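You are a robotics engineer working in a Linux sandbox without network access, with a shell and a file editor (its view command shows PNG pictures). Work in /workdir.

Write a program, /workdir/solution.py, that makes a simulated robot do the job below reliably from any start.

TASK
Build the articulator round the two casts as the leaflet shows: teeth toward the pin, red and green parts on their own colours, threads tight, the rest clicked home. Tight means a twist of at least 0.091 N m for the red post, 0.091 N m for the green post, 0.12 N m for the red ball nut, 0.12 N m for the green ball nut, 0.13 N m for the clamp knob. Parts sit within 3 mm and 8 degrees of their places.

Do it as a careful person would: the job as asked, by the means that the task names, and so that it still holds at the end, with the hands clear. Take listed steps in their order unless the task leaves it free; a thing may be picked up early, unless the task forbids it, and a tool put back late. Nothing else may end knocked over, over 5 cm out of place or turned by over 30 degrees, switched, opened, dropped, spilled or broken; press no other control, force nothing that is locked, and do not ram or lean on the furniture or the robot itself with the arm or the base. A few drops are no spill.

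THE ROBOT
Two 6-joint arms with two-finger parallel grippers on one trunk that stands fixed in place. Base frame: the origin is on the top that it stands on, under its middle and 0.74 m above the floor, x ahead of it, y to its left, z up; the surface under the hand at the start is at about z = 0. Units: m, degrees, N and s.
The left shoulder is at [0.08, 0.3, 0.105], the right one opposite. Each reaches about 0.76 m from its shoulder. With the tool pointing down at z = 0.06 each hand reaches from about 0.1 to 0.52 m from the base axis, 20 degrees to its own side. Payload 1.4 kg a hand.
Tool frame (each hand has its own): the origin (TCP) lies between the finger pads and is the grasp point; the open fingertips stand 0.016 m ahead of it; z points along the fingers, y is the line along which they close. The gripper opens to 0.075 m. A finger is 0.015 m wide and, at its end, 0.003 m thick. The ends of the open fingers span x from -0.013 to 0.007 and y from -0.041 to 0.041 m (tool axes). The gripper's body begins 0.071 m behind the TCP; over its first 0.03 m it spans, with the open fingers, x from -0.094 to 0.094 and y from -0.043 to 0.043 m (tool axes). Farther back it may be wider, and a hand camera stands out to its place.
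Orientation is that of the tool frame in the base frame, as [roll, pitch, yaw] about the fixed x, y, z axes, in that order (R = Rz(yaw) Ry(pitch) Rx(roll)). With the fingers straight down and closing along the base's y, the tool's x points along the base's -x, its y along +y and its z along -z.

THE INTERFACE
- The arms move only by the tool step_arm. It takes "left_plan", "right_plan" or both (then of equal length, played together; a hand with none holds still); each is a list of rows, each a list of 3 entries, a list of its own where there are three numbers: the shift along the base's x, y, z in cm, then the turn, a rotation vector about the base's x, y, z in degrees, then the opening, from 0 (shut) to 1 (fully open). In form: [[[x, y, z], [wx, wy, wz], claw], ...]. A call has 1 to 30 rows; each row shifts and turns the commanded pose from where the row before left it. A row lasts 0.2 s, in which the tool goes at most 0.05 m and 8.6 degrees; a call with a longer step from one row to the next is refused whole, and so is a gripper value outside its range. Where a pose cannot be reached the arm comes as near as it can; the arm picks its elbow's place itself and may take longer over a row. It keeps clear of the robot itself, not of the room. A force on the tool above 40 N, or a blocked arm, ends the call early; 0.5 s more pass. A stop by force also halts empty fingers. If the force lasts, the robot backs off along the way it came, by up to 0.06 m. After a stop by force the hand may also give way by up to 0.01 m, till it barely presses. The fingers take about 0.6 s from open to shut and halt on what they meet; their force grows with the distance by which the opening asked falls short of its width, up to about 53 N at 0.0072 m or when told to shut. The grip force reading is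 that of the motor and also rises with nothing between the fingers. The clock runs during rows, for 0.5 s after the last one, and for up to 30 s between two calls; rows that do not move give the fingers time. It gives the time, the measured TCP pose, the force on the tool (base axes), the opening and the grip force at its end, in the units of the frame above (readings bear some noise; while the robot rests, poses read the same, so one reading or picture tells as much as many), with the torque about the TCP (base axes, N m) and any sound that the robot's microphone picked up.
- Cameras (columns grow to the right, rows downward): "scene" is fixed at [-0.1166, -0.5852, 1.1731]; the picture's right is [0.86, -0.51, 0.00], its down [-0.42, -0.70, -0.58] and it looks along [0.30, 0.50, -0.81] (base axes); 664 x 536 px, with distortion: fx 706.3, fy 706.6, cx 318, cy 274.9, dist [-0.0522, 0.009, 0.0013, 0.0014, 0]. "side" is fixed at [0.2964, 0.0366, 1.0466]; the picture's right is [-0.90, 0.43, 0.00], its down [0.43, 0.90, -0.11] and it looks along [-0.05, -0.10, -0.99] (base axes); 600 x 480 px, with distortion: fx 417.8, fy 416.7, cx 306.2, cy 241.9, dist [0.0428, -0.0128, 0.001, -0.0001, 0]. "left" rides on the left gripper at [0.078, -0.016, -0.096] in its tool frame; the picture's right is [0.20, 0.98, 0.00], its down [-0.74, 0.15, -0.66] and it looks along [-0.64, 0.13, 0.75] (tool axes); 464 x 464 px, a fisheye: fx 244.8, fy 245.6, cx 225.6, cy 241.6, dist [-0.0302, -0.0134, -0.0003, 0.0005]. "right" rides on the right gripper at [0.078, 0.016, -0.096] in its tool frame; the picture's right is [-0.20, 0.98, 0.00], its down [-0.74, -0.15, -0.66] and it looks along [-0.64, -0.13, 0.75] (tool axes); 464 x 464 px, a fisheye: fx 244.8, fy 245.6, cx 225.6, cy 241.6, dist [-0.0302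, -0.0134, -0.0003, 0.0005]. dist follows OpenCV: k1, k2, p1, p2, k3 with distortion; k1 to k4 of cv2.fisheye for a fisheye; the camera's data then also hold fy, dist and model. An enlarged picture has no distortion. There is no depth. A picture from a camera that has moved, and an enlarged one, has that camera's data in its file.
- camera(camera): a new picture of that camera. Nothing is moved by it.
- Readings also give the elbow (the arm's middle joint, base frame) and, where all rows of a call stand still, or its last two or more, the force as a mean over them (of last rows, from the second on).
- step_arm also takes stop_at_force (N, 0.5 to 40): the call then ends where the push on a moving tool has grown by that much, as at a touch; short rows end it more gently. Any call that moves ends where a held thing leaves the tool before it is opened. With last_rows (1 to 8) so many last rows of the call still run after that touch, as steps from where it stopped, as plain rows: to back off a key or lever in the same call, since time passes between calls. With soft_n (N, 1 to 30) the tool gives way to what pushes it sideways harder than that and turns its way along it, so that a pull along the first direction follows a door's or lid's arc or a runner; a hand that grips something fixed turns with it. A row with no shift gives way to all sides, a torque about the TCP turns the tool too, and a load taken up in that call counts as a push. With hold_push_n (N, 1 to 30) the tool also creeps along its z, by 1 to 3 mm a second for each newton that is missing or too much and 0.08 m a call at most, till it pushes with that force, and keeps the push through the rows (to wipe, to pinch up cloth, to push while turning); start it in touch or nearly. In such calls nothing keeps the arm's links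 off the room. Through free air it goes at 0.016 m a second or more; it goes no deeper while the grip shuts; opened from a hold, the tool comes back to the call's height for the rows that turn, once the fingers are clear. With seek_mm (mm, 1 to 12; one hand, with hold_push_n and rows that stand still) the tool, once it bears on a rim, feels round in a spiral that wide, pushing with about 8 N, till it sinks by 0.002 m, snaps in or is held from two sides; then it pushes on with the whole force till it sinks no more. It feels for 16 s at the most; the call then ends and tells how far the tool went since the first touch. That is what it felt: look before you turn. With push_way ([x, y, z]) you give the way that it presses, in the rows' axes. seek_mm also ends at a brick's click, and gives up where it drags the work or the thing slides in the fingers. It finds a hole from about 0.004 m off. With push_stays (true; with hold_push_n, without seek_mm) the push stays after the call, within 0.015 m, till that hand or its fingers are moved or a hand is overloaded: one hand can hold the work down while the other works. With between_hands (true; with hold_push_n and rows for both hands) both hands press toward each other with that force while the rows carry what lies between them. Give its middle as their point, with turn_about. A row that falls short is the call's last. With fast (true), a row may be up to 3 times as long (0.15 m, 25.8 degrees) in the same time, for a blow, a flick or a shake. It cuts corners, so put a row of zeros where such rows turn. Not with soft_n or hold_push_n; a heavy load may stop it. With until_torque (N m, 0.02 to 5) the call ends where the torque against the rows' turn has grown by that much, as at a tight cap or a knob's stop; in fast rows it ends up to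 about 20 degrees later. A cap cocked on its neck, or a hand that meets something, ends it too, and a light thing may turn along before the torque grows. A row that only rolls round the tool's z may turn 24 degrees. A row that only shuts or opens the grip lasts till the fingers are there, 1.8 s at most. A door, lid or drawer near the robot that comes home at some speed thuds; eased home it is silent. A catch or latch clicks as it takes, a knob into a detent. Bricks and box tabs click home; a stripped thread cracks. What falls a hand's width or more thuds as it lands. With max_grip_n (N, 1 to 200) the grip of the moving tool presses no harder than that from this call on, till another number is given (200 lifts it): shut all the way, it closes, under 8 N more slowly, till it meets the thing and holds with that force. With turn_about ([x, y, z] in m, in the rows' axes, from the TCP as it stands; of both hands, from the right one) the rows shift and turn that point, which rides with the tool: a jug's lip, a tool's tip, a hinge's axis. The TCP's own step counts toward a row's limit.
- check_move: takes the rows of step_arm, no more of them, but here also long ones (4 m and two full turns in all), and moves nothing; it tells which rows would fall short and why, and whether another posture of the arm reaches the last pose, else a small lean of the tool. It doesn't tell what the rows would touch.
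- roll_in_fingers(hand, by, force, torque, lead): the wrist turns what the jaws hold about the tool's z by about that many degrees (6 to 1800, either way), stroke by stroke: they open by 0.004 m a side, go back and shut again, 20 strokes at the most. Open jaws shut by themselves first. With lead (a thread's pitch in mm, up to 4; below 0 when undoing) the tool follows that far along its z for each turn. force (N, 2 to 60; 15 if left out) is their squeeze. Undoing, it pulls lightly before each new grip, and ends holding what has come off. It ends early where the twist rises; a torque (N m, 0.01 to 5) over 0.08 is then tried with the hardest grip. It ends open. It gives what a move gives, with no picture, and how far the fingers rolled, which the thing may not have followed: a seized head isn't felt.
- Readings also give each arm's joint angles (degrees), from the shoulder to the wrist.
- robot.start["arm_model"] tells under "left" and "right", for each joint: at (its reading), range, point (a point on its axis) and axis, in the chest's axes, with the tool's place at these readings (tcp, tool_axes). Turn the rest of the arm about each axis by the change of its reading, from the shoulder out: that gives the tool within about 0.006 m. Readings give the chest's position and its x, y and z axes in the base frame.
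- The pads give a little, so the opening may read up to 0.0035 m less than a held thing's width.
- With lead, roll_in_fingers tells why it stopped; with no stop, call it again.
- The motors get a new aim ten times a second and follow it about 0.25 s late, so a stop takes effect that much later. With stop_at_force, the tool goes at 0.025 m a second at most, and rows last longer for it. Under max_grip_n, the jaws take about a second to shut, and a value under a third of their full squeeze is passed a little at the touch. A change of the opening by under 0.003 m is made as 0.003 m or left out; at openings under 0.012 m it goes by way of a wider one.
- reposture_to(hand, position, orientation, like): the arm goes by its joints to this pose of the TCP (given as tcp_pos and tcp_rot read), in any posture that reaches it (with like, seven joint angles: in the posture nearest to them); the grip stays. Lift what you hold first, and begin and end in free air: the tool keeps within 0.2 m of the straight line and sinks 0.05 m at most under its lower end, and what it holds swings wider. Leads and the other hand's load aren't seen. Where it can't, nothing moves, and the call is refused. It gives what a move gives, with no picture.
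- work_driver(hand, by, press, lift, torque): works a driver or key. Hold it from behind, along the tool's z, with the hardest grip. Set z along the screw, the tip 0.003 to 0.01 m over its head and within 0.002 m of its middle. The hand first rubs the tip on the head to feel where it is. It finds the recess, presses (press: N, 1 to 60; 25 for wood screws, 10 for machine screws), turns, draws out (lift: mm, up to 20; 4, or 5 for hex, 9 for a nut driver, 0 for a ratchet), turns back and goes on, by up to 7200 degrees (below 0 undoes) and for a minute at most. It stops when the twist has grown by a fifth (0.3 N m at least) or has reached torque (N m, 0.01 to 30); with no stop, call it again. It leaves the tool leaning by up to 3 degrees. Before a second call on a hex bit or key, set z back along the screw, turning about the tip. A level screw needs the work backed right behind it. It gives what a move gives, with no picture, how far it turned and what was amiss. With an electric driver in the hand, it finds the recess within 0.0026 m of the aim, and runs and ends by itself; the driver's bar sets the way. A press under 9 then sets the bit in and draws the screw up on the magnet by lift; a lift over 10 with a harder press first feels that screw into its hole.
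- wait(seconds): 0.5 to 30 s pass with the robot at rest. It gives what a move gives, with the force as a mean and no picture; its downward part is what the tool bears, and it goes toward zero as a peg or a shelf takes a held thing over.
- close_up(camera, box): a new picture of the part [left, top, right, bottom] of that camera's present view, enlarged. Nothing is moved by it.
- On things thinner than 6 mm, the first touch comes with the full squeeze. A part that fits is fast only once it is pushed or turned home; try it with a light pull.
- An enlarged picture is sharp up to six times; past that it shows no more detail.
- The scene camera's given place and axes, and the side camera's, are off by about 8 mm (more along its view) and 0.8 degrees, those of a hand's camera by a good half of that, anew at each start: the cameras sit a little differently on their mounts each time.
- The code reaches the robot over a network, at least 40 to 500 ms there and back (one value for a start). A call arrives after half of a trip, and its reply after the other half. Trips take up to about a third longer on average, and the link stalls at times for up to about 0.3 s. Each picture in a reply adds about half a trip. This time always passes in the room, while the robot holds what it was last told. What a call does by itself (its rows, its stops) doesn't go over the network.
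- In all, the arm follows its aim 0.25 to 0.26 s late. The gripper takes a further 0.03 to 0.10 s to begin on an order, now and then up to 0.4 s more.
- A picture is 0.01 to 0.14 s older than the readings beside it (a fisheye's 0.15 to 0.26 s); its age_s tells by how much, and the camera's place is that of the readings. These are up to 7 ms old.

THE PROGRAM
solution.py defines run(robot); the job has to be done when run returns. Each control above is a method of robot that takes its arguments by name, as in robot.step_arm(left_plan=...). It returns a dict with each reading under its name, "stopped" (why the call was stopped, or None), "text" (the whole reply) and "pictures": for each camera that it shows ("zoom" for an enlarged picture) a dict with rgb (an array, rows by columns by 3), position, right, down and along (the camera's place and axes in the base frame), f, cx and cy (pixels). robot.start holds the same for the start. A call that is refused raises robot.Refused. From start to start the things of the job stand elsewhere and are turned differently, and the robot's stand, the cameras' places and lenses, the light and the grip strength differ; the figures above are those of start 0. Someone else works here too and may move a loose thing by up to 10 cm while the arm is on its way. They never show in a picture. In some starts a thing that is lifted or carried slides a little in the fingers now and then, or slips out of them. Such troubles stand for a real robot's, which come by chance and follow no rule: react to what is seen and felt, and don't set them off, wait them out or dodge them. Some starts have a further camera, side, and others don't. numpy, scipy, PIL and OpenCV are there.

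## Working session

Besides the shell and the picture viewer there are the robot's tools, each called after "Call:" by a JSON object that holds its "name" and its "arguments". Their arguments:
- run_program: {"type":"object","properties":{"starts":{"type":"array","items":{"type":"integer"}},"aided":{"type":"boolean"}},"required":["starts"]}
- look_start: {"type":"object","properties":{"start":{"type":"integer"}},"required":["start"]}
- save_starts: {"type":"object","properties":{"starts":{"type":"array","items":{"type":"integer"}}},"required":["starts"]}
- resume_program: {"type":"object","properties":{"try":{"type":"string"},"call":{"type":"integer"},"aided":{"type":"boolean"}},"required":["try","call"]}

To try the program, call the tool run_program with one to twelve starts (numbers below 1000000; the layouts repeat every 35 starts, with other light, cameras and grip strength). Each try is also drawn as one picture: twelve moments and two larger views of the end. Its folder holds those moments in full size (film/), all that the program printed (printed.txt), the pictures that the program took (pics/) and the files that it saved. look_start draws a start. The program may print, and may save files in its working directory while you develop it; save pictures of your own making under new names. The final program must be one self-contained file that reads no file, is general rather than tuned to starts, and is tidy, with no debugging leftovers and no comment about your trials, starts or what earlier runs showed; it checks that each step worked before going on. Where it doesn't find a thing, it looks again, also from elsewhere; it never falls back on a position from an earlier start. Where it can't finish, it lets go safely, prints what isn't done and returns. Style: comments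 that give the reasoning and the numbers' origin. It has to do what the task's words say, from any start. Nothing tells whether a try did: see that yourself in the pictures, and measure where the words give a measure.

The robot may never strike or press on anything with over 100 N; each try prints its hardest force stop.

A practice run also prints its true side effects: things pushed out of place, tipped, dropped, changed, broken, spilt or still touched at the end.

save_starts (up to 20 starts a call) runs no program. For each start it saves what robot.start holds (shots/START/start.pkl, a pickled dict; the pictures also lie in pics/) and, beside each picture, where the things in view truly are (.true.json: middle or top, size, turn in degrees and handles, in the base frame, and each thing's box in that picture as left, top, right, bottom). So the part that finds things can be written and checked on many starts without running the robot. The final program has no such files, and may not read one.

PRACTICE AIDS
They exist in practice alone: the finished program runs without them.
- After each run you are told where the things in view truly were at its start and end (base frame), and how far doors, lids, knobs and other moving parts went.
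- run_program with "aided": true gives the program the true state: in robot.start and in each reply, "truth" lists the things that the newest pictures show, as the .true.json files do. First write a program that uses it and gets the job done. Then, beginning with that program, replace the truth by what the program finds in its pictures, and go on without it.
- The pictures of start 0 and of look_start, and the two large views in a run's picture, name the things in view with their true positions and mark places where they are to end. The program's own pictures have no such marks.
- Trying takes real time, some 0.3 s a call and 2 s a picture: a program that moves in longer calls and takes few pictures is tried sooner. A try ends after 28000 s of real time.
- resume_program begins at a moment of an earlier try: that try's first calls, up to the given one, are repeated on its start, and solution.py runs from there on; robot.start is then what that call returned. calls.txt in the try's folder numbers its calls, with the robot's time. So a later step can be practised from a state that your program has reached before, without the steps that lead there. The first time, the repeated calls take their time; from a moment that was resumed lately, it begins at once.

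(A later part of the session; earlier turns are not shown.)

```bash
cd /workdir; cat src/62_room* src/64_bench*
```

```text
# ======================================================================================
# What else is on the bench. Nothing is known of it but that it is not bare bench: wherever a camera
# sees bare bench, the line of sight is empty, and the rest of the room counts as taken.
# ======================================================================================

BENCH_EDGE = -0.05                                      # the bench begins just behind the arms' plates
TALLEST = 0.16                                          # of the other tools on it, by the scene pictures


def wide_parts(mask, area):
    """The faces of things are smooth too, but they are small and their edges cut them off."""
    mask = cv2.morphologyEx(mask, cv2.MORPH_OPEN, np.ones((3, 3)))
    _, labels, stats, _ = cv2.connectedComponentsWithStats(mask, connectivity=4)
    return mask * (stats[labels, cv2.CC_STAT_AREA] > area)


class Room:
    CELL, LEVEL, TOP = 4 * MM, 8 * MM, 0.4
    LOW, HIGH = np.array([-0.2, -0.95]), np.array([0.9, 0.95])

    def __init__(self):
        self.shape = tuple(((self.HIGH - self.LOW) / self.CELL).round().astype(int))
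        self.grid = (np.dstack(np.indices(self.shape)) + 0.5) * self.CELL + self.LOW
        self.levels = np.arange(0, self.TOP, self.LEVEL)
        self.glimpses, self.heights, self.taken, self.field = [], np.zeros(self.shape), np.zeros(self.shape, bool), None
        self.yields = np.zeros(self.shape, np.uint8)    # how often each cell has been made to give way
        self.foot = np.full(self.shape[1], np.inf)      # of the leaflets: its x for each cell along y

    def cells(self, points):
        return (points[..., :2] - self.LOW) / self.CELL - 0.5

    def glimpse(self, camera, rgb, blockers):
        """Keeps the smooth grey pixels of a whole picture, till the cameras are calibrated."""
        image = cv2.GaussianBlur(rgb.astype(np.float32) / np.float32(camera.neutral), (0, 0), 1.0)
        grey = image.mean(2)
        slope = cv2.magnitude(cv2.Sobel(image, -1, 1, 0), cv2.Sobel(image, -1, 0, 1)).max(2) / 8 / (grey + 25)
        bare = (slope < 0.02) & (np.ptp(image, axis=2) < 0.16 * (grey + 15)) & (grey > 0.2 * np.percentile(grey, 80))
        reading = camera.wrist and camera.wrist.reading
        self.glimpses.append((camera, reading, bare.astype(np.uint8), blockers))

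    def bare_ground(self, glimpse, bodies):
        """The eye of a glimpse, the cells in its view, and those where it saw bench or a known body."""
        camera, reading, bare, blockers = glimpse
        T = camera.mount.value
        if reading is not None:
            T = forward(camera.name, reading + camera.wrist.error(reading)) @ T
        eye = T[:3, 3]
        local = apply(inv(T), at_height(self.grid.reshape(-1, 2), 0)).reshape(*self.shape, 3)
        pixels = camera.pixels(local[..., :2] / np.maximum(local[..., 2:], 1e-3)).astype(np.float32)

        def shadow(points):
            return self.cells(eye + (points - eye) * eye[2] / np.maximum(eye[2] - points[:, 2:], 0.02))[:, ::-1]
        shown = (local[..., 2] > 0.3 * np.linalg.norm(local, axis=2)) & ((pixels > 0) & (pixels < camera.size)).all(2)
        shown = shown.astype(np.uint8)
        for sphere in blockers[blockers[:, 2] + blockers[:, 3] < eye[2]]:
            rim = sphere[:3] + at_height(circle(sphere[3], 8), 0) @ swing(Z, unit(sphere[:3] - eye)).T
            cv2.fillConvexPoly(shown, cv2.convexHull(shadow(rim).round().astype(np.int32)), 0)
        seen = shown & (cv2.remap(bare, pixels, None, cv2.INTER_NEAREST) | silhouette(shadow, bodies, self.shape, 2))
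        return eye, shown, wide_parts(seen, 0.02 / self.CELL ** 2)

    def carve(self, bodies):
        """Works out how high things may stand in each cell."""
        grounds = [self.bare_ground(glimpse, bodies) for glimpse in self.glimpses]
        shown, seen = (sum(ground[k].astype(float) for ground in grounds) for k in (1, 2))
        # The blank parts of a leaflet look like bench too, but in another place from each eye.
        x, y = np.moveaxis(self.grid, -1, 0)
        floor = wide_parts(np.uint8(seen >= np.maximum((0.3 + 0.22 * ramp(x, 0.36, 0.42)) * shown, 1)), 0.1 / self.CELL ** 2)
        votes = np.zeros((len(self.levels),) + self.shape, np.uint8)
        for eye, _, bare in grounds:
            for level, z in enumerate(self.levels[self.levels < 0.85 * eye[2]]):
                scale = 1 - z / eye[2]
                shrinking = np.c_[scale * np.eye(2), (1 - scale) * self.cells(eye)[::-1]]
                votes[level] += cv2.warpAffine(bare & floor, shrinking, self.shape[::-1], flags=cv2.INTER_NEAREST)
        empty = votes >= 2
        heights = np.where(empty.any(0), self.levels[empty.argmax(0)], self.TOP)
        # No line of sight passes over the leaflets at the back, behind whose foot no bench shows for
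        # 0.12 m. They lean away by 30 degrees or so, and are far wider than any gap in that foot.
        hidden = np.array([floor[row - 1] & ~floor[row:row + 30].any(0) for row in range(len(x))]) & (x > 0.37)
        self.foot = ndimage.grey_opening(np.where(hidden.any(0), x[hidden.argmax(0), 0], 0.6), 20)
        heights = np.where(x > self.foot - 0.01, np.maximum(2 * (x - self.foot - self.CELL), 0), np.minimum(heights, TALLEST))
        # Slivers are the shadows of known parts, and the robot's own stand has a shape of its own.
        self.taken = cv2.morphologyEx(np.uint8(heights > 0), cv2.MORPH_OPEN, np.ones((3, 3))) > 0
        stand = (x < 0) | (np.hypot(x, y) < 0.09) | (x < 0.125) & (np.abs(np.abs(y) - 0.3) < 0.125)
        self.heights = np.where(x < 0.125, np.minimum(heights, 0.03), heights) * (self.taken & ~stand)
        self.forget(bodies)

    def on_leaflet(self, T):
        """What seems to lie there is only a picture of a part."""
        return T[0, 3] > 0.04 + np.interp(T[1, 3], self.grid[0, :, 1], self.foot)

    def outline(self, bodies, margin):
        return silhouette(lambda points: self.cells(points)[:, ::-1], bodies, self.shape, margin)

    def forget(self, parts):
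        """Takes known parts and their shadows off the map, and works out the distances from the rest."""
        known = self.outline(parts, 1) & (self.heights < 0.07) | self.outline(parts, 3) & (self.heights < 0.02)
        self.heights[known], self.taken[known] = 0, False
        flat = np.array([cv2.distanceTransform((self.heights <= z).astype(np.uint8), cv2.DIST_L2, 5) for z in self.levels])
        squares = (np.minimum(flat, 25) * self.CELL) ** 2
        for level in range(len(flat) - 1, 0, -1):
            for drop in range(2, min(level, 12) + 1):
                np.minimum(squares[level], squares[level - drop] + ((drop - 1) * self.LEVEL) ** 2, out=squares[level])
            np.minimum(squares[level], squares[level - 1], out=squares[level])
        self.field = np.sqrt(squares).astype(np.float16)

    def give_way(self, point):
        """Blur and shadows make things seem up to 20 mm bigger, and a cluster of low ones seems tall.
        This takes 8 mm off those near a point, and off the tall ones."""
        near = (np.linalg.norm(self.grid - point[:2], axis=2) < 0.2) & (self.yields < 3)
        self.yields += near
        self.heights[near] = ndimage.grey_erosion(self.heights, 5)[near]
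        self.heights[(self.heights > 0.85 * TALLEST) & (self.grid[..., 0] < self.foot)] -= self.LEVEL
        self.forget([])

    def distance(self, points):
        if self.field is None:
            return points[..., 2]
        cells = self.cells(points).round().astype(int).clip(0, np.subtract(self.shape, 1))
        level = (points[..., 2] / self.LEVEL).round().astype(int).clip(0, len(self.field) - 1)
        return np.minimum(points[..., 2], self.field[level, cells[..., 0], cells[..., 1]])


# ======================================================================================
# The bench: all that is known of the parts, kept up to date by looking.
# ======================================================================================

LIKELY, SURE = 0.33, 0.5                                # true parts score 0.5 to 0.85, look-alikes under 0.4
FOUND = 0.36                                            # the share of its edges that shows a part to be there
TILE = 0.12                                             # half the side of a square that one picture covers
TILES = [np.array([x, y, 0]) for x in (0.045, 0.215, 0.385, 0.53) for y in np.linspace(-0.595, 0.595, 8)]
SELF_GAP, SHYNESS = 3 * MM, 15 * MM                     # the extra room left to the robot: at least, and if possible
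CAP = 0.02                                              # clearances beyond this are of no interest


def square_around(half):
    return at_height(square_of(1)[[0, 2, 6, 8]] * half, 0)


class Bench:
    def __init__(self, robot):
        self.robot, self.belief, self.room = robot, Belief(), Room()
        self.arms = [Arm(robot, self.belief, side) for side in SIDES]
        self.arms[0].partner, self.arms[1].partner = self.arms[::-1]
        self.fixed = [Camera(robot, self.belief, name) for name in robot.start["pictures"] if name not in SIDES]
        self.parts = kit()
        self.frame, self.rack = self.parts[0], Part("rack", rack(), WOOD, (0, 0, 0))
        # Big parts are sought first, since they calibrate the camera and carry or hide small ones.
        self.things = sorted(self.parts + [self.rack], key=lambda part: (part.small, -part.shape.radius))

    def located(self, but=()):
        return [part for part in self.things if (self.frame if part.home else part).score >= LIKELY and part not in but]

    def missing(self):
        return [part for part in self.things if part.score < SURE and not part.home]

    def bodies(self, but=()):
        return self.located(but) + [body for arm in self.arms for body in arm.fingers]

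    def assembly(self, but=()):
        return [part for part in self.parts if part.home and part not in but]

    def blockers(self, camera):
        """The spheres of the robot that may stand in a camera's way. Fingers have shapes of their own."""
        return np.vstack([STAND_SPHERES, PLATE_SPHERES] + [
            placed(arm.wrist.T, PALM_SPHERES) if camera is arm.camera else arm.spheres(arm.wrist.q) for arm in self.arms])

    def look(self, camera, points, margin=0.0):
        view = camera.look(points, margin)
        if view is not None:
            view.blockers = self.blockers(camera)
        return view

    def glimpse(self, camera):
        rgb = self.robot.camera(camera=camera.name)["pictures"][camera.name]["rgb"]
        self.room.glimpse(camera, rgb, np.vstack([self.blockers(camera)] + [
            placed(arm.wrist.T, finger_spheres(arm.width)) for arm in self.arms]))

    def observe(self, view, group, least=FOUND, **options):
        """Fits a group of bodies to a view, and believes the result if enough of their edges is found.
        Returns the share found, or None where too little of them is in view to tell."""
        found, count = fit(self.belief, view, group, self.bodies(), **options).sum(0)
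        share = found / max(count, 1) * (self.belief.surprise() < 5)
        if count >= 14 and share >= least:
            self.belief.accept()
        else:
            self.belief.reject()
        return share if count >= 14 else None

    def admit(self, view, part, T, score):
        """Takes a pose for a part that was found in a view, and forgets any other."""
        for twin in self.located([part]):
            if twin.name == part.name and np.linalg.norm(twin.T[:3, 3] - T[:3, 3]) < 0.02:
                return
        stayed = np.linalg.norm((T - part.T)[:3, 3]) < 0.02
        part.cramped, part.best_score = part.cramped * stayed, max(part.best_score * stayed, score)
        part.parent, part.value, part.score = None, T, score
        self.belief.add(part, free_spread(T, 0.1, 2 * MM if part.small else 0.5 * MM))
        self.observe(view, [part], least=0.1, reach=5, slide=False)

    def reconsider(self, camera, part):
        """Takes a near look at a part that might be lying another way than it seemed to."""
        view = (part.mark or part.small) and self.look(camera, apply(part.T, part.shape.hull), 0.012)
        if view:
            others = self.bodies([part])
            ways = [part.T] + (look_alikes(view, part) if part.mark else []) + self.leanings(view, part, part.T)
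            trials = [trial(view, part, T, others) for T in ways]
            worth = [score and score + mark_shown(view, part, T, others) for score, T in trials]
            if max(worth) > max(worth[0] + 0.1, 0.25 + LIKELY):
                self.admit(view, part, trials[np.argmax(worth)][1], max(part.score, trials[np.argmax(worth)][0]))

    def turn_rack(self):
        """Its board looks the same either way round; the red post tells which end is which."""
        middle = self.rack.shape.middle
        turned = self.rack.T @ pose(middle, rot(Z * math.pi)) @ pose(-middle)
        if self.parts[1].score >= LIKELY and np.linalg.norm((turned - self.parts[1].T)[:2, 3]) < 0.02:
            self.rack.value = turned

    def recheck(self, view):
        """Fits the parts that a view should show, and doubts the loose ones that it does not."""
        shown = [part for part in self.located() if part.parent in (None, self.frame) and
                 view.shows(view.project(apply(part.T, part.shape.hull))).mean() > (0.9 if part.small else 0.5)]
        # All together they place the camera more surely than any one of them does.
        sure = [part for part in shown if part.score >= SURE or part.home]
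        if sure and (self.observe(view, sure, least=0.5, rounds=2) or 1) < 0.5 and len(sure) > 2:
            self.doubt_camera(view.camera)
            self.observe(view, sure, least=0.5, rounds=2)
        for part in shown:
            if not part.home:
                self.belief.loosen(part, [1.5 * MM, 1.5 * MM, 0, 0, 0, 1 * DEG])
                share = self.observe(view, [part])
                if share is not None:
                    part.score += 0.4 * (share * colour_match(view, part, self.bodies([part])) - part.score)

    def doubt_camera(self, camera):
        """For when pictures disagree with what was believed: a wrong fit may have misled the filter."""
        if camera.wrist is None:
            self.belief.loosen(camera.mount, np.repeat([4 * MM, 0.4 * DEG], 3))
        else:
            self.belief.loosen(camera.wrist, 0.5 * Wrist.SPREAD)

    def search(self, view, centre, parts, thorough=False):
        """Looks for parts in the square round a point of the bench."""
        above = from_above(view, centre, TILE)
        for part in parts:
            grey = part.colour in (WHITE, STEEL)
            alike = [other for other in self.located([part]) if other.score >= SURE and not thorough
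                     and (grey or part.colour in other.shape.colours)]
            free = above.valid & ~silhouette(above.project, alike, above.valid.shape, 3)
            poses = suggestions(above, part, part.rests if thorough else part.rests[:part.usual], free)
            for T in itertools.islice(poses, 10 if thorough else 5):
                ways = [self.lifted_clear(view, part, T), *self.leanings(view, part, T)]
                score, T = max((trial(view, part, way, self.bodies([part])) for way in ways), key=lambda tried: tried[0])
                score *= 0.85 ** sum(np.linalg.norm(dud - T[:3, 3]) < 0.02 for dud in part.duds)
                # A few poor views of the part must not let a look-alike elsewhere take its place.
                rival = np.linalg.norm((T - part.T)[:3, 3]) > 0.02
                if score > max(part.score + 0.03, LIKELY, rival * (part.best_score - 0.07)) and not self.room.on_leaflet(T):
                    self.admit(view, part, T, score)
                if part.score > 0.62:
                    break

    def lifted_clear(self, view, part, T):
        """A small part that seems to lie within a big one really lies on it, nearer to the eye."""
        middle = apply(T, part.shape.middle)
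        slant = (view.T[:3, 3] - middle) / (view.T[2, 3] - middle[2])
        carriers = [other for other in self.located([part]) if not other.small]
        for rise in (0.016, 0.013, 0.010, 0.008) if part.small else ():
            level = self.level_under(middle + slant * rise, carriers, rise + 0.003)
            if abs(level - rise) < 1.4 * MM:
                return slid_to(view, part, T, level)
        return T

    def leanings(self, view, part, T):
        """Or it has one end on the bench and leans on the edge of the big one."""
        points, middle = apply(T, part.shape.spheres[:, :3]), apply(T, part.shape.middle)
        for other in self.located([part]) if part.shape.radius < 0.025 and lowest_of(part, T) < 2 * MM else ():
            inside = other.shape.distance(apply(inv(other.T), points)) < 0
            if not other.small and 0.03 < inside.mean() < 0.6:
                axis = unit(np.cross(points[inside].mean(0) - middle, Z))
                return [slid_to(view, part, pose(middle, rot(axis * 24 * DEG)) @ shifted(T, -middle), 0.0)]
        return []

    @staticmethod
    def level_under(point, bodies, height):
        """The height of the first surface that lies under a point, from that height down."""
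        return max(0.0, height - first_hit(bodies, np.r_[point[:2], height], -Z[None])[0][0])

    def allow_for_nudge(self, part):
        """Whatever stands loose may have been pushed a little since it was last seen."""
        self.belief.loosen(part, [3 * MM, 3 * MM, 0, 0, 0, 2 * DEG])

    def rest_on_support(self, part):
        """A part that seems to end just above or below a surface rests on it."""
        corners = apply(part.T, part.shape.hull)
        lowest = corners[corners[:, 2].argmin()]
        gap = self.level_under(lowest, self.located([part]), lowest[2] + 4 * MM) - lowest[2]
        if abs(gap) < 3.5 * MM:
            self.belief.state(part, lowest, Z, gap, 0.5 * MM)

    def touching(self, part, shift, reach):
        """The loose parts that come within reach of a part when they are shifted, the nearest first."""
        gaps = [(part.shape.distance(apply(inv(part.T) @ shifted(other.T, shift), other.shape.spheres[:, :3])).min(), other)
                for other in self.located([part]) if other.parent is None and other.grips is not None
                and (reach or other.small and not part.small)]
        return [other for gap, other in sorted(gaps, key=lambda item: item[0]) if gap < reach]

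    def settle(self, part, height=0.0):
        """Takes a part to sit on the articulator, at that height over its seat."""
        part.parent, part.value = self.frame, shifted(part.seat, Z * height)
        play = 0.7 * MM if part.loose else 0.2 * MM
        self.belief.add(part, [play, play, 0.3 * MM + abs(height) / 3, 0.2 * DEG, 0.2 * DEG, play / 0.04])

    def start_afresh(self):
        """Pictures from one place err alike, so they must not add up to a false certainty."""
        self.belief.loosen(self.frame, [1 * MM, 1 * MM, 0, 0, 0, 0.7 * DEG])
        for part in self.assembly([self.frame]):
            self.settle(part)

    def clearance(self, spheres, but=()):
        """The least distance from each list of spheres to the bench and all on it, up to CAP."""
        flat = spheres.reshape(-1, 4)
        points, radii = flat[:, :3], flat[:, 3]
        gaps = np.minimum(self.room.distance(points) - radii, CAP)
        for body in dict.fromkeys(self.located(but) + self.assembly(but)):
            T, shape = body.T, body.shape
            near = np.flatnonzero(((points - apply(T, shape.middle)) ** 2).sum(1) < (shape.radius + radii + CAP) ** 2)
            local = apply(inv(T), points[near])
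            outside = np.linalg.norm(np.maximum(np.maximum(shape.low - local, local - shape.high), 0), axis=1)
            close = outside < radii[near] + CAP
            near = near[close]
            if len(near):
                gaps[near] = np.minimum(gaps[near], np.maximum(shape.distance(local[close]), outside[close] - 1e-9) - radii[near])
        return gaps.reshape(spheres.shape[:-1]).min(-1)

    @staticmethod
    def robot_besides(arm, q):
        """The spheres of the stand, and of the other arm in a posture, whose place is less sure."""
        return np.vstack([KEEP_OUT, np.vstack([arm.partner.spheres(q), arm.partner.ends(q)[::4]]) + (0, 0, 0, 0.01)])

    def arm_clearances(self, arm, q, ends, robot, but):
        """For a stack of postures, and the spheres of the fingers in tool axes: how far the hand and the
        links are from all things, and how far they and the fingers are from the robot. The robot goes by
        its readings when it refuses a pose, so it must keep clear of itself by these too."""
        gaps = []
        for angles in (q - arm.wrist.value[:6], q):
            tools, links = forward(arm.side, angles), link_spheres(arm.side, angles)
            hand, tips = placed(tools, hand_spheres(arm.side)), placed(tools, ends[..., ::3, :])
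            outer = np.concatenate([hand, links[:, 4:]], 1)
            gaps += [gap_between(outer, robot), gap_between(tips, robot)]
        # By check_move, the camera may come 10 mm nearer to its own upper arm than the spheres say.
        palm, camera = np.split(hand, [len(PALM_SPHERES)], 1)
        for spheres, own in ((palm, links[:, :9]), (camera - (0, 0, 0, 0.01), links[:, :9]), (tips, links[:, :7])):
            gaps.append((np.linalg.norm(spheres[:, :, None, :3] - own[:, None, :, :3], axis=3)
                         - spheres[:, :, None, 3] - own[:, None, :, 3]).min((1, 2)))
        return self.clearance(outer, but), np.min(gaps, 0)

    def moving_clearances(self, arm, q):
        """For a stack of postures: how far an arm and its load are from all things, and how far from
        where the robot might stop them for its own sake, or has done so."""
        robot = self.robot_besides(arm, arm.partner.wrist.q)
        things, robot = self.arm_clearances(arm, q, arm.own_ends(), robot, [arm.load])
        return np.array([np.min([things, robot - SELF_GAP, self.clearance(arm.ends(q), [arm.load]), wrist_room(q)], 0),
                         np.minimum(robot - SHYNESS, 0.1 * (arm.from_shunned(q) - 8 * DEG)).clip(None, CAP)])
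```

```bash
cd /workdir; cat src/66_plan*
```

```text
# ======================================================================================
# Planning: which hand takes a part and how, where it is set down if it has to change hands or be
# turned over, and which way the arm goes. Prices are in units of "somewhat awkward".
# ======================================================================================

FINGER_PLAY = 5 * MM                                    # between an open finger and the part
SWEEP_PLAY = 5 * MM                                     # more opening, for swinging back round a part
DRAW = 0.035                                            # straight up, this frees the guide pin from its sleeve
SHORT = 4 * MM                                          # the last aiming is done this far above a touch
REGRIP = 4.0                                            # the price of setting a part down on the way
DARING = 100.0                                          # and of coming so near the robot that it may refuse

Move = namedtuple("Move", "arm take width place final")  # take: the grip; place: the part's pose after it


def opening_for(width):
    return np.minimum(width + 2 * FINGER_PLAY, FULL_OPENING)


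def leans(grips):
    return np.arccos(-grips.pose[:, 2, 2].clip(-1, 1))


def spun(part, T):
    """The poses that look the same as T. The first of a round part has its y level."""
    first = math.atan2(T[2, 1], T[2, 0]) if part.spins == ROUND else 0.0
    return T @ pose(rotation=rot(np.outer(first + np.arange(part.spins) * 2 * math.pi / part.spins, Z)))


def tool_prices(bench, arm, part, places, grips, widths, lift, exact=True):
    """The price of each of the grips on a part that has the pose of the same number; the hand must
    also be able to rise by lift. Unless exact, nothing but the bench top counts as in the way."""
    tools = places @ grips
    prices = np.full(len(tools), np.inf)
    keep = np.flatnonzero(tools[:, 2, 2] < -0.25)
    q = inverse(arm.side, tools[keep])
    room = np.minimum(arm.room(q), arm.room(inverse(arm.side, shifted(tools[keep], Z * lift))))
    keep, q, room = (array[room > 2 * DEG] for array in (keep, q, room))
    local = finger_spheres(opening_for(widths[keep]))
    fingers, hand = placed(tools[keep], local), placed(tools[keep], hand_spheres(arm.side))
    low, bulk = ((spheres[..., 2] - spheres[..., 3]).min(-1) for spheres in (fingers, hand))
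    fine = (low > 0.8 * MM) & (bulk > 3 * MM)
    keep, q, room, local, fingers, bulk = (array[fine] for array in (keep, q, room, local, fingers, bulk))
    if not len(keep):
        return prices
    tilt = np.arccos(-tools[keep, 2, 2].clip(-1, 1))
    reach = np.linalg.norm((tools[keep, :3, 3] - ARM_BASE[arm.side])[:, :2], axis=1)
    price = (tilt / (45 * DEG)) ** 2 + 2 * ramp(room, 12 * DEG, 2 * DEG) ** 2 + (np.abs(reach - 0.3) / 0.2) ** 2
    price += 0.3 * (q[:, 4] / (45 * DEG)) ** 2 + 3 * ramp(arm.from_shunned(q), 35 * DEG, 10 * DEG)
    if exact:
        touch = bench.clearance(fingers, [part])
        beside = np.min([bench.clearance(fingers + (0, 0, rise, 0), [part]) for rise in (0.005, 0.02, 0.04)], 0)
        own = apply(grips[keep], local[..., :3])
        own = (part.shape.distance(own.reshape(-1, 3)).reshape(own.shape[:2]) - local[..., 3]).min(1)
        bulk, robot = bench.arm_clearances(arm, q, local, bench.robot_besides(arm, arm.partner.parking), [part])
        price += 3 * ramp(beside, 6 * MM, 0) ** 2 + 20 * ramp(robot, SHYNESS + CAP, -CAP) + DARING * (robot < 12 * MM)
        price[(np.minimum(touch, beside) < 0.6 * MM) | (own < FINGER_PLAY - 1.5 * MM) | (bulk < 3 * MM)
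              | (robot < -6 * MM)] = np.inf
    prices[keep] = price + 3 * ramp(bulk, CAP, 0) ** 2
    return prices


def grip_prices(bench, part, T, lift, wanted=None, exact=True):
    """For each arm and each grip on a part at T: the price, and the pose like T that it is had at."""
    places, grips = spun(part, T), part.grips
    prices = np.full((len(bench.arms), len(places), len(grips.pose)), np.inf)
    for number, arm in enumerate(bench.arms):
        asked = np.ones(prices.shape[1:], bool) if wanted is None else np.tile(wanted[number], (len(places), 1))
        # The pads must close on the part's sides at about the same height.
        asked &= np.abs(places[:, 2, :3] @ grips.pose[:, :3, 1].T) < (0.2 if part.spins == ROUND else 0.75)
        spin, grip = np.nonzero(asked)
        if len(spin) and np.linalg.norm(T[:2, 3] - ARM_BASE[arm.side][:2]) < 0.75:
            prices[number, spin, grip] = tool_prices(bench, arm, part, places[spin], grips.pose[grip],
                                                     grips.width[grip], lift, exact)
    return prices.min(1), places[prices.argmin(1)]


def price_when_due(bench, part, T):
    """The price of taking a part from T once all the parts before it are built in."""
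    earlier = [(other, other.parent, other.value) for other in bench.parts[:bench.parts.index(part)] if not other.home]
    for other, _, _ in earlier:
        other.parent, other.value, other.home = bench.frame, other.seat, True
    price = grip_prices(bench, part, T, DRAW)[0].min()
    for other, parent, value in earlier:
        other.parent, other.value, other.home = parent, value, False
    return price


def gets_hemmed_in(bench, part):
    """Whether the articulator, as it grows, will make a part much harder to take than it is now."""
    later = price_when_due(bench, part, part.T)
    return later > REGRIP and later >= grip_prices(bench, part, part.T, DRAW)[0].min() + REGRIP


def free_places(bench, part):
    """Poses in which a part can be set down on bare bench, each with the price of its being cramped."""
    room = bench.room
    taken = room.taken | room.outline(bench.located([part]), 0)
    free = cv2.distanceTransform((~taken).astype(np.uint8), cv2.DIST_L2, 5) * room.CELL

    def free_at(points):
        cells = room.cells(points).round().astype(int).clip(0, np.subtract(room.shape, 1))
        return free[cells[..., 0], cells[..., 1]]
    spots = at_height(np.mgrid[0.08:0.45:0.012, -0.55:0.55:0.012].reshape(2, -1).T, 0)
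    worth = np.minimum(free_at(spots), part.shape.radius + 0.035) - 0.06 * np.hypot(spots[:, 0] - 0.24, spots[:, 1])
    places = []
    for _ in range(7):
        spot = spots[worth.argmax()]
        worth[np.linalg.norm(spots - spot, axis=1) < 0.07] = -1
        for up, price in part.layings:
            turns = 1 if abs(up[2]) > 0.999 and part.spins == ROUND else 8
            for T in shifted(part.resting(up, np.arange(turns) * 2 * math.pi / turns), spot):
                gap = free_at(apply(T, part.shape.spheres[:, :3])).min()
                if gap > 0.012:
                    places.append((T, price + 2 * ramp(gap, 0.035, 0.012)))
    return places


def vetted(bench, part, prices, places):
    """Where every grip is a daring one, the robot is asked which of the best it would allow."""
    if prices.min() < DARING:
        return prices
    allowed = np.full(prices.shape, np.inf)
    for number, grip in np.transpose(np.unravel_index(np.argsort(prices, None)[:40], prices.shape)):
        if np.isinf(prices[number, grip]) or np.isfinite(allowed).sum() == 5:
            break
        tools = shifted(places[number, grip] @ part.grips.pose[grip], np.outer((0.05, 0.025, 0), Z))
        arm = bench.arms[number]
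        if arm.would_pass(inverse_leaning(arm.side, tools), opening_for(part.grips.width[grip])):
            allowed[number, grip] = prices[number, grip]
    return allowed


def plan_move(bench, part, seat):
    """The first move of the cheapest way to bring a part to its seat, or without a seat just out of the
    way; None if there is none."""
    grips = part.grips
    start, start_poses = grip_prices(bench, part, part.T, DRAW)
    start = vetted(bench, part, start + grips.price, start_poses)

    def move(total, poses, final):
        arm, grip = np.unravel_index(total.argmin(), total.shape)
        return Move(bench.arms[arm], inv(part.T) @ start_poses[arm, grip] @ grips.pose[grip], grips.width[grip],
                    poses[arm, grip] @ grips.pose[grip], final)
    if np.isinf(start.min()):
        return None
    goal = np.full(start.shape, np.inf)
    if seat is not None:
        goal, goal_poses = grip_prices(bench, part, seat, part.travel + SHORT)
        # A leaning hand sees the seat badly, and its soft wrist cannot push straight down.
        goal += (leans(grips) / (22 * DEG)) ** 2
        direct = start + goal
        if direct.min() <= start.min() + (goal + grips.price).min() + REGRIP:
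            return move(direct, goal_poses, True) if np.isfinite(direct.min()) else None
    # Each free place is first priced roughly, and exactly once it comes out as the best first stop.
    places = free_places(bench, part)
    stops = np.array([grip_prices(bench, part, T, DRAW, exact=False)[0] + price for T, price in places])
    exact = {}
    while len(places):
        ahead, onward = goal, np.zeros(len(places))
        for _ in range(3 if seat is not None else 0):
            onward = (stops + ahead + grips.price).min((1, 2)) + REGRIP
            ahead = np.minimum(goal, (stops + onward[:, None, None]).min(0))
        totals = (start + stops).min((1, 2)) + onward
        best = totals.argmin()
        if totals[best] >= (start + goal).min():
            break
        if best in exact:
            return move(start + stops[best], exact[best], False)
        T, price = places[best]
        prices, exact[best] = grip_prices(bench, part, T, DRAW)
        stops[best] = prices + price + (price_when_due(bench, part, T) if seat is None else 0)
    return move(start + goal, goal_poses, True) if np.isfinite((start + goal).min()) else None


def plan_push(bench, part, gripping):
    """The arm, tool pose (in the part's axes) and opening for pushing on a mounted part, as upright as may
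    be: with the fingers round it if gripping is wished, else with the shut fingertips on top of it."""
    axes = rot(np.outer(np.array([-30, -22, -14, -6, 6, 14, 22, 30]) * DEG, Y)) @ TOOL_DOWN
    # The lower edge of the fingertips, 5 mm from their middle, has to come on the axis, or it cocks the part.
    edges = axes @ TIP - 5 * MM * np.sign(axes[:, 2:, 0]) * axes[:, :, 0]
    pokes = Grips(pose(part.shape.high[2] * Z - edges, axes), np.full(len(axes), -2 * FINGER_PLAY), np.zeros(len(axes)))
    options = []
    for arm, ways in itertools.product(bench.arms, (part.grips, pokes)):
        for number in np.flatnonzero(leans(ways) < 31 * DEG):
            tools = spun(part, np.eye(4)) @ ways.pose[number]
            prices = tool_prices(bench, arm, part, np.tile(part.T, (ROUND, 1, 1)), shifted(tools, Z * 6 * MM * (ways is pokes)),
                                 np.full(ROUND, ways.width[number]), SHORT)
            prices += ways.price[number] + (leans(ways)[number] / (10 * DEG)) ** 2 + 10 * (gripping == (ways is pokes))
            options.append((prices.min(), arm, tools[prices.argmin()], float(opening_for(ways.width[number]))))
    price, *best = min(options, key=lambda option: option[0])
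    if np.isinf(price):
        raise Setback(f"no hand can push the {part.name}")
    return best


def plan_route(bench, arm, goal, needed=True):
    """A joint path to the goal that keeps clear of everything, by way of drawn-up postures if need be.
    Where the goal is needed, a path with less room to spare will do."""
    start = arm.wrist.q
    routes = [(start, goal)]
    for lean, wrist in itertools.product((-30, -10, 15), (80, 45)):
        first, last = drawn_up(start, lean, wrist), drawn_up(goal, lean, wrist)
        routes += [(start, (first + last) / 2, goal), (start, first, goal), (start, last, goal), (start, first, last, goal)]
    for rise in (0.04, 0.09):
        first, last = (inverse_leaning(arm.side, shifted(forward(arm.side, q), Z * rise)) for q in (start, goal))
        if arm.room(np.array([first, last])).min() > 0:
            middle = drawn_up((start + goal) / 2, -10, 60)
            routes += [(start, first, last, goal), (start, first, middle, last, goal), (start, last, goal),
                       (start, first, goal)]
    routes.sort(key=lambda route: np.linalg.norm(np.diff(route, axis=0), axis=1).sum())
    # Where none of these will do, as between the other arm and the articulator, one picked at random may.
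    for scatter in np.random.default_rng(0).normal(0, 18 * DEG, (25 * needed, 2, 6)):
        first, last = np.clip((start, goal) + scatter, JOINT_LOW + 10 * DEG, JOINT_HIGH - 10 * DEG)
        if min(first[2], last[2]) < STRETCHED:
            continue
        routes += [(start, first, drawn_up(goal, -20, 60), goal), (start, drawn_up(start, -20, 60), last, goal),
                   (start, first, last, goal)]
    best, least = None, -np.inf
    for stations in routes:
        path = joint_line(*stations)
        gaps = bench.moving_clearances(arm, path)
        # The ends are as close to things as they are; from there the gap has to widen.
        tips = forward(arm.side, path)[:, :3, 3]
        due = [gaps[:, [end]] - 3 * MM + 0.15 * np.linalg.norm(tips - tips[end], axis=1) for end in (0, -1)]
        spare = (gaps - np.minimum(np.minimum(*due), CAP - 2 * MM)).min()
        if spare >= 0:
            return path
        if needed and spare > least and gaps[0].min() > min(gaps[0, 0], gaps[0, -1], 6 * MM) - 2 * MM:
            best, least = path, spare
    if best is None:
        raise Setback("there is no free way for the arm")
    return best


def edges_shown(bench, arm, q, part, spheres):
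    """How much of the edges near the foot of a part, and of what carries it, an arm's camera would see."""
    tool = forward(arm.side, q)
    view = View(np.zeros((8, 8, 3)), 800, (0, 0), Node(tool @ arm.camera.mount.value), 1.0)
    view.blockers = np.vstack([spheres, placed(tool, PALM_SPHERES)])
    # The fingers are taken as 6 mm more and less open too, since the hand stops only near its goal.
    bodies = [body for body in bench.bodies() if body not in arm.fingers] + [
        Body(body.shape, tool @ shifted(body.value, Y * shift)) for body in arm.fingers for shift in (-6 * MM, 6 * MM)]
    amounts = []
    for body in (part, part.on):
        edges = Edges(view, body, list(dict.fromkeys(bodies + [body])), 12.0, everywhere=True)
        nearness = np.exp(-np.linalg.norm(apply(body.T, edges.points) - part.T[:3, 3], axis=1) / 0.06)
        amounts.append(edges.due @ nearness / edges.scale)
    return amounts


def plan_viewpoint(bench, arm, part, other_sight, later, twisted):
    """The way to a new posture from which an arm's camera sees the foot of a part and its seat as much across
    another line of sight as may be, clear of the spheres that the other arm will fill later. Or None."""
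    def clear_of_other(q):
        bulk = [arm.ends(q), placed(forward(arm.side, q), hand_spheres(arm.side)), link_spheres(arm.side, q)]
        return gap_between(np.concatenate(bulk, 1), later)
    foot = part.T[:3, 3]
    bearing = math.atan2(*(foot - ARM_BASE[arm.side])[1::-1])
    low, high = np.array([(-55, -50, 40, -75, -65, -105), (55, 75, 168, 80, 65, 105)]) * DEG
    if twisted:                                         # a seat near the arm's foot is only seen over the shoulder
        low, high = np.array([(-110, -60, 10, -83, -83, -110), (110, 90, 168, 83, 83, 110)]) * DEG
    q = np.random.default_rng(0).uniform(low, high, (200000 if twisted else 20000, 6))
    q[:, 0] += bearing
    cameras = forward(arm.side, q) @ arm.camera.mount.value
    eyes = cameras[:, :3, 3]
    distance, sights = np.linalg.norm(foot - eyes, axis=1), unit(foot - eyes)
    # Enlarged six times, a pixel is 0.7 mrad; nearer than 0.2 m the shapes' own errors matter more.
    doubt = np.hypot(distance, 0.2) / (np.linalg.norm(np.cross(sights, other_sight), axis=1) + 0.05)
    doubt *= 1 + 2 * (sights[:, 2] + 0.35) ** 2         # heights show best from 20 degrees over the level
    doubt[((sights * cameras[:, :3, 2]).sum(1) < math.cos(35 * DEG)) | (distance < 0.13) | (arm.room(q) < 5 * DEG)
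          | (np.linalg.norm(eyes - arm.camera.T[:3, 3], axis=1) < 0.08)] = np.inf
    best = np.zeros(0, int)
    for some in batches(np.argsort(doubt)[:np.isfinite(doubt).sum()], 200):
        if len(some) and len(best) < 90:
            some = some[bench.moving_clearances(arm, q[some]).min(0) > 0.017]
            best = np.r_[best, some[clear_of_other(q[some]) > 0.055]][:90]
    if not len(best):
        return None
    spheres = np.vstack([STAND_SPHERES, arm.partner.spheres(arm.partner.wrist.q)])
    shown = np.array([edges_shown(bench, arm, q[k], part, spheres) for k in best])
    shown = shown / (shown.max(0) + 1e-9) + (0.01, 0.2)
    free = np.array([(bench.room.distance(np.linspace(eyes[k], foot, 40)[:-6]) > 0).all() for k in best])
    best = best[np.argsort(doubt[best] / (shown[:, 0] * np.sqrt(shown[:, 1]) * (0.1 + free)))]
    for k, needed in [(k, False) for k in best[:16]] + [(k, True) for k in best[:4]]:
        with contextlib.suppress(Setback):
            path = plan_route(bench, arm, q[k], needed)
            if clear_of_other(path).min() > 0.035:      # so that the way back stays open too
                return path
    return None


def plan_putting_down(bench, arm):
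    """The move that sets down what an arm holds, in the grip that it has. If the part has slid, the
    fingertips may stand out below it, and it has to drop by that much."""
    part, free = arm.load, free_places(bench, arm.load)
    for drop, exact in ((2 * MM, True), (8 * MM, True), (8 * MM, False), (20 * MM, False)):
        options = []
        for T, price in free:
            places = shifted(spun(part, T), Z * drop)
            grips = np.tile(inv(part.value), (len(places), 1, 1))
            prices = tool_prices(bench, arm, part, places, grips, np.full(len(places), arm.held_width + 4 * MM), DRAW, exact)
            options.append((price + prices.min(), places[prices.argmin()] @ grips[0]))
        price, place = min(options, key=lambda option: option[0], default=(np.inf, None))
        if np.isfinite(price):
            return Move(arm, inv(part.value), arm.held_width, place, False)
    raise Setback(f"there is no room to put the {part.name} down")


def plan_strokes(bench, part, seat):
    """The arm, width and tool poses of the longest sweep that turns a seated part clockwise."""
    grips, best = part.grips, None
    upright = np.flatnonzero(leans(grips) < 16 * DEG)
    places = seat @ pose(rotation=rot(np.outer(-np.arange(72) * 5 * DEG, Z)))
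    for arm, grip in itertools.product(bench.arms, upright):
        many = np.tile(grips.pose[grip], (72, 1, 1))
        prices = tool_prices(bench, arm, part, places, many, np.full(72, grips.width[grip] + SWEEP_PLAY), 2 * MM)
        first = np.argmax(prices)                       # joint 6 cannot make a whole turn, so there is a gap
        runs, count = ndimage.label(np.roll(prices, -first) < 4.5)
        for number in range(1, count + 1):
            spins = (np.flatnonzero(runs == number) + first) % 72
            spins = spins[max(0, len(spins) - 41) // 2:][:41]
            worth = len(spins) / 12 - prices[spins].mean() - grips.price[grip] - 8.5 * leans(grips)[grip]
            fingers = placed(places[spins] @ grips.pose[grip], finger_spheres(opening_for(grips.width[grip])))
            worth -= 2 * ramp(bench.clearance(fingers, [part]).min(), 5 * MM, 1 * MM)
            if len(spins) > 5 and (best is None or worth > best[0]):
                best = worth, arm, grips.width[grip], places[spins] @ grips.pose[grip]
    if best is None:
        raise Setback("no hand can turn the " + part.name)
    return best[1:]
```

```bash
cd /workdir; cat src/70_hands* 
```

```text
# ======================================================================================
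# Handling parts. Every touch is aimed by a picture that shows the hand and the part together.
# ======================================================================================

STANDOFF = 0.035                                        # from where a part or a seat is first looked at
PAD_GIVE = 4.5 * MM                                     # the task allows the pads 3.5 mm
# A held part may slide, mostly along the pads and round the line of closing (tool axes).
SLIDE = np.array([2 * MM, 0.3 * MM, 2 * MM, 0.6 * DEG, 4 * DEG, 0.6 * DEG])


def twin_near(part, T, like):
    """Of the poses that look the same as T, the one that is nearest to another."""
    turn, step = yaw_of(inv(T) @ like), 2 * math.pi / part.spins
    return T @ pose(rotation=rot(Z * (turn if part.spins == ROUND else round(turn / step) * step)))


def top_of(part):
    return apply(part.T, part.shape.hull)[:, 2].max()


class Hands:
    def __init__(self, bench):
        self.bench, self.belief = bench, bench.belief

    def check_load(self, arm):
        part = arm.load
        if part is not None and arm.width < arm.held_width - PAD_GIVE:
            self.let_go(arm)
            part.score = 0.0
            raise Setback(f"the {part.name} is not in the fingers")

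    def go(self, arm, path, **options):
        done = arm.follow(path, **options)
        self.check_load(arm)
        if not done:
            reached = np.linalg.norm(path - arm.wrist.q, axis=1).argmin()
            arm.shunned.append(path[min(reached + 4, len(path) - 1)])
            raise Setback("the arm was stopped")

    def rise(self, arm, height):
        self.go(arm, arm.line_to(shifted(arm.wrist.T, Z * height)), speed=0.012)

    def descend(self, arm, T):
        """Lines the tool up over a pose before it goes down to it."""
        over = shifted(T, Z * max(arm.wrist.T[2, 3] - T[2, 3], 0))
        if np.linalg.norm(difference(over, arm.wrist.T)[:2]) > 4 * MM and over[2, 3] > T[2, 3] + 3 * MM:
            self.go(arm, arm.line_to(over), speed=0.008)
        self.go(arm, arm.line_to(T), speed=0.008)

    def park(self, arm):
        if np.abs(arm.wrist.q - arm.parking).max() > 6 * DEG:
            self.go(arm, plan_route(self.bench, arm, arm.parking))

    def travel(self, arm, q):
        if not arm.room(q) > -2 * DEG:
            raise Setback("the arm does not reach")
        self.park(arm.partner)
        self.go(arm, plan_route(self.bench, arm, q))
        arm.regain_aim()

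    @staticmethod
    def above(arm, part, T):
        """The posture straight above a tool pose in which the fingertips are clear of a part."""
        return inverse_leaning(arm.side, shifted(T, Z * max(top_of(part) + 0.012 - apply(T, TIP)[2], STANDOFF)))

    def see(self, camera, groups, points, margin=0.012, least=FOUND):
        """Fits each group to a new picture of the points. Tells for each whether it was found."""
        view = self.bench.look(camera, points, margin)
        # The fingers' width vouches for a held part, so less of its edges will do.
        shares = [0.7 * least if isinstance(group[0].parent, Wrist) else least for group in groups]
        return [view is not None and (self.bench.observe(view, group, share) or 0) >= share
                for group, share in zip(groups, shares)]

    def see_part(self, arm, part, least=FOUND):
        doubt = math.sqrt(np.trace(self.belief.doubt(part, arm.camera)[:3, :3]))
        return self.see(arm.camera, [[part]], apply(part.T, part.shape.hull), 0.008 + 2 * doubt, least)[0]

    @staticmethod
    def need_part(part, seen):
        if not seen:
            part.score = 0.0
            part.duds.append(part.T[:3, 3])
            raise Setback(f"the {part.name} is not where it was")

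    def see_load(self, arm):
        for scale in (1, 3):
            self.belief.loosen(arm.load, scale * SLIDE)
            if self.see_part(arm, arm.load):
                return
        raise Setback(f"the {arm.load.name} cannot be made out in the fingers")

    def close_in(self, arm, goal, point, watch, tolerance, radius):
        """Stops just above the tool pose goal(), and sets the other joints so that joint 2 alone will bring
        a point (tool axes) and all within a radius of it there. Returns the angle for joint 2."""
        self.descend(arm, shifted(goal(), Z * SHORT))
        for tries_left in range(4, -1, -1):
            watch()
            here, there = apply(arm.wrist.T, point), apply(goal(), point)
            turns = arm.fine_turns(here, there - here, difference(goal(), arm.wrist.T)[5])
            others = turns * (1, 0, 1, 1, 1, 1)
            step = arm.point_jacobian(here) @ others
            if not tries_left or np.linalg.norm(step[:2]) + abs(step[5]) * radius < tolerance:
                break
            if np.linalg.norm(step[:3]) > 6 * MM:
                self.descend(arm, shifted(goal(), Z * SHORT))
            else:
                if here[2] + min(step[2], 0) - there[2] < 1.5 * MM:
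                    others[1] = turns[1] + SHORT / arm.point_jacobian(here)[2, 1]
                arm.creep(others)
        if np.linalg.norm(step[:2]) > 5 * MM:
            raise Setback("the hand does not go where it is aimed")
        return turns[1]

    def approach(self, move, part):
        """Goes above a part and looks at it. Tells whether the move that was planned still suits."""
        arm, before = move.arm, part.T
        arm.opening = float(opening_for(move.width))
        self.travel(arm, self.above(arm, part, part.T @ move.take))
        self.bench.allow_for_nudge(part)
        # The few edges of a small part are more easily matched by chance.
        self.need_part(part, self.see_part(arm, part, FOUND + 0.06 * part.small))
        self.bench.reconsider(arm.camera, part)
        self.bench.rest_on_support(part)
        if part.spins == ROUND:                         # pictures tell nothing of its spin
            part.value = twin_near(part, part.T, before)
        step = difference(part.T @ move.take, before @ move.take)
        return np.linalg.norm(step[:3]) < 7 * MM and np.linalg.norm(step[3:]) < 8 * DEG

    def pick(self, move, part):
        arm, seen = move.arm, [part.score >= SURE]
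        angle = self.close_in(arm, lambda: part.T @ move.take, TIP, lambda: seen.append(self.see_part(arm, part)), 0.9 * MM, 0.01)
        self.need_part(part, any(seen))
        arm.creep(angle * np.eye(6)[1])
        arm.set_grip(0, max_grip_n=200)
        arm.load, arm.held_width, part.turned, part.cramped = part, move.width, 0.0, 0
        self.belief.hand_over(part, arm.wrist)
        # Closing centres the part and squares it to the pads; it hardly moves it along them.
        self.belief.loosen(part, [1 * MM, 3 * MM, 0.7 * MM, 2 * DEG, 1.5 * DEG, 2 * DEG])
        self.check_load(arm)
        if arm.width > move.width + 3 * MM:
            self.let_go(arm)
            raise Setback(f"the fingers have not closed on the {part.name}")
        if part.spins == ROUND:
            site, line = apply(part.T, part.shape.middle * Z), arm.wrist.T[:3, 1]
            self.belief.state(part, site, line, (arm.wrist.T[:3, 3] - site) @ line, 0.7 * MM, arm.wrist)
        self.rise(arm, DRAW + 5 * MM)
        self.see_load(arm)

    def let_go(self, arm, parent=None):
        part, arm.load = arm.load, None
        arm.set_grip(opening_for(arm.held_width))
        self.belief.hand_over(part, parent)
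        self.belief.loosen(part, np.repeat([1.5 * MM, 2 * DEG], 3))

    def withdraw(self, arm, part):
        self.rise(arm, max(top_of(part) + 0.012 - apply(arm.wrist.T, TIP)[2], 0.03))

    def set_down(self, move, part):
        arm, place = move.arm, move.place @ inv(move.take)
        self.travel(arm, inverse_leaning(arm.side, shifted(move.place, Z * STANDOFF)))
        self.belief.loosen(part, SLIDE)
        self.see_part(arm, part)
        self.descend(arm, shifted(twin_near(part, place, part.T) @ inv(part.value), Z * SHORT))
        corners, tips = apply(part.T, part.shape.hull), placed(arm.wrist.T, finger_spheres(arm.width))
        drop = min(corners[:, 2].min(), (tips[:, 2] - tips[:, 3]).min()) + 1 * MM
        arm.sink(-drop / arm.point_jacobian(corners.mean(0))[2, 1])
        arm.relax()
        self.let_go(arm)
        self.withdraw(arm, part)
        self.belief.loosen(part, np.repeat([4 * MM, 5 * DEG], 3))
        if not self.see_part(arm, part):
            part.score = 0.0
            raise Setback(f"the {part.name} has not stayed where it was put")
        self.bench.rest_on_support(part)
```

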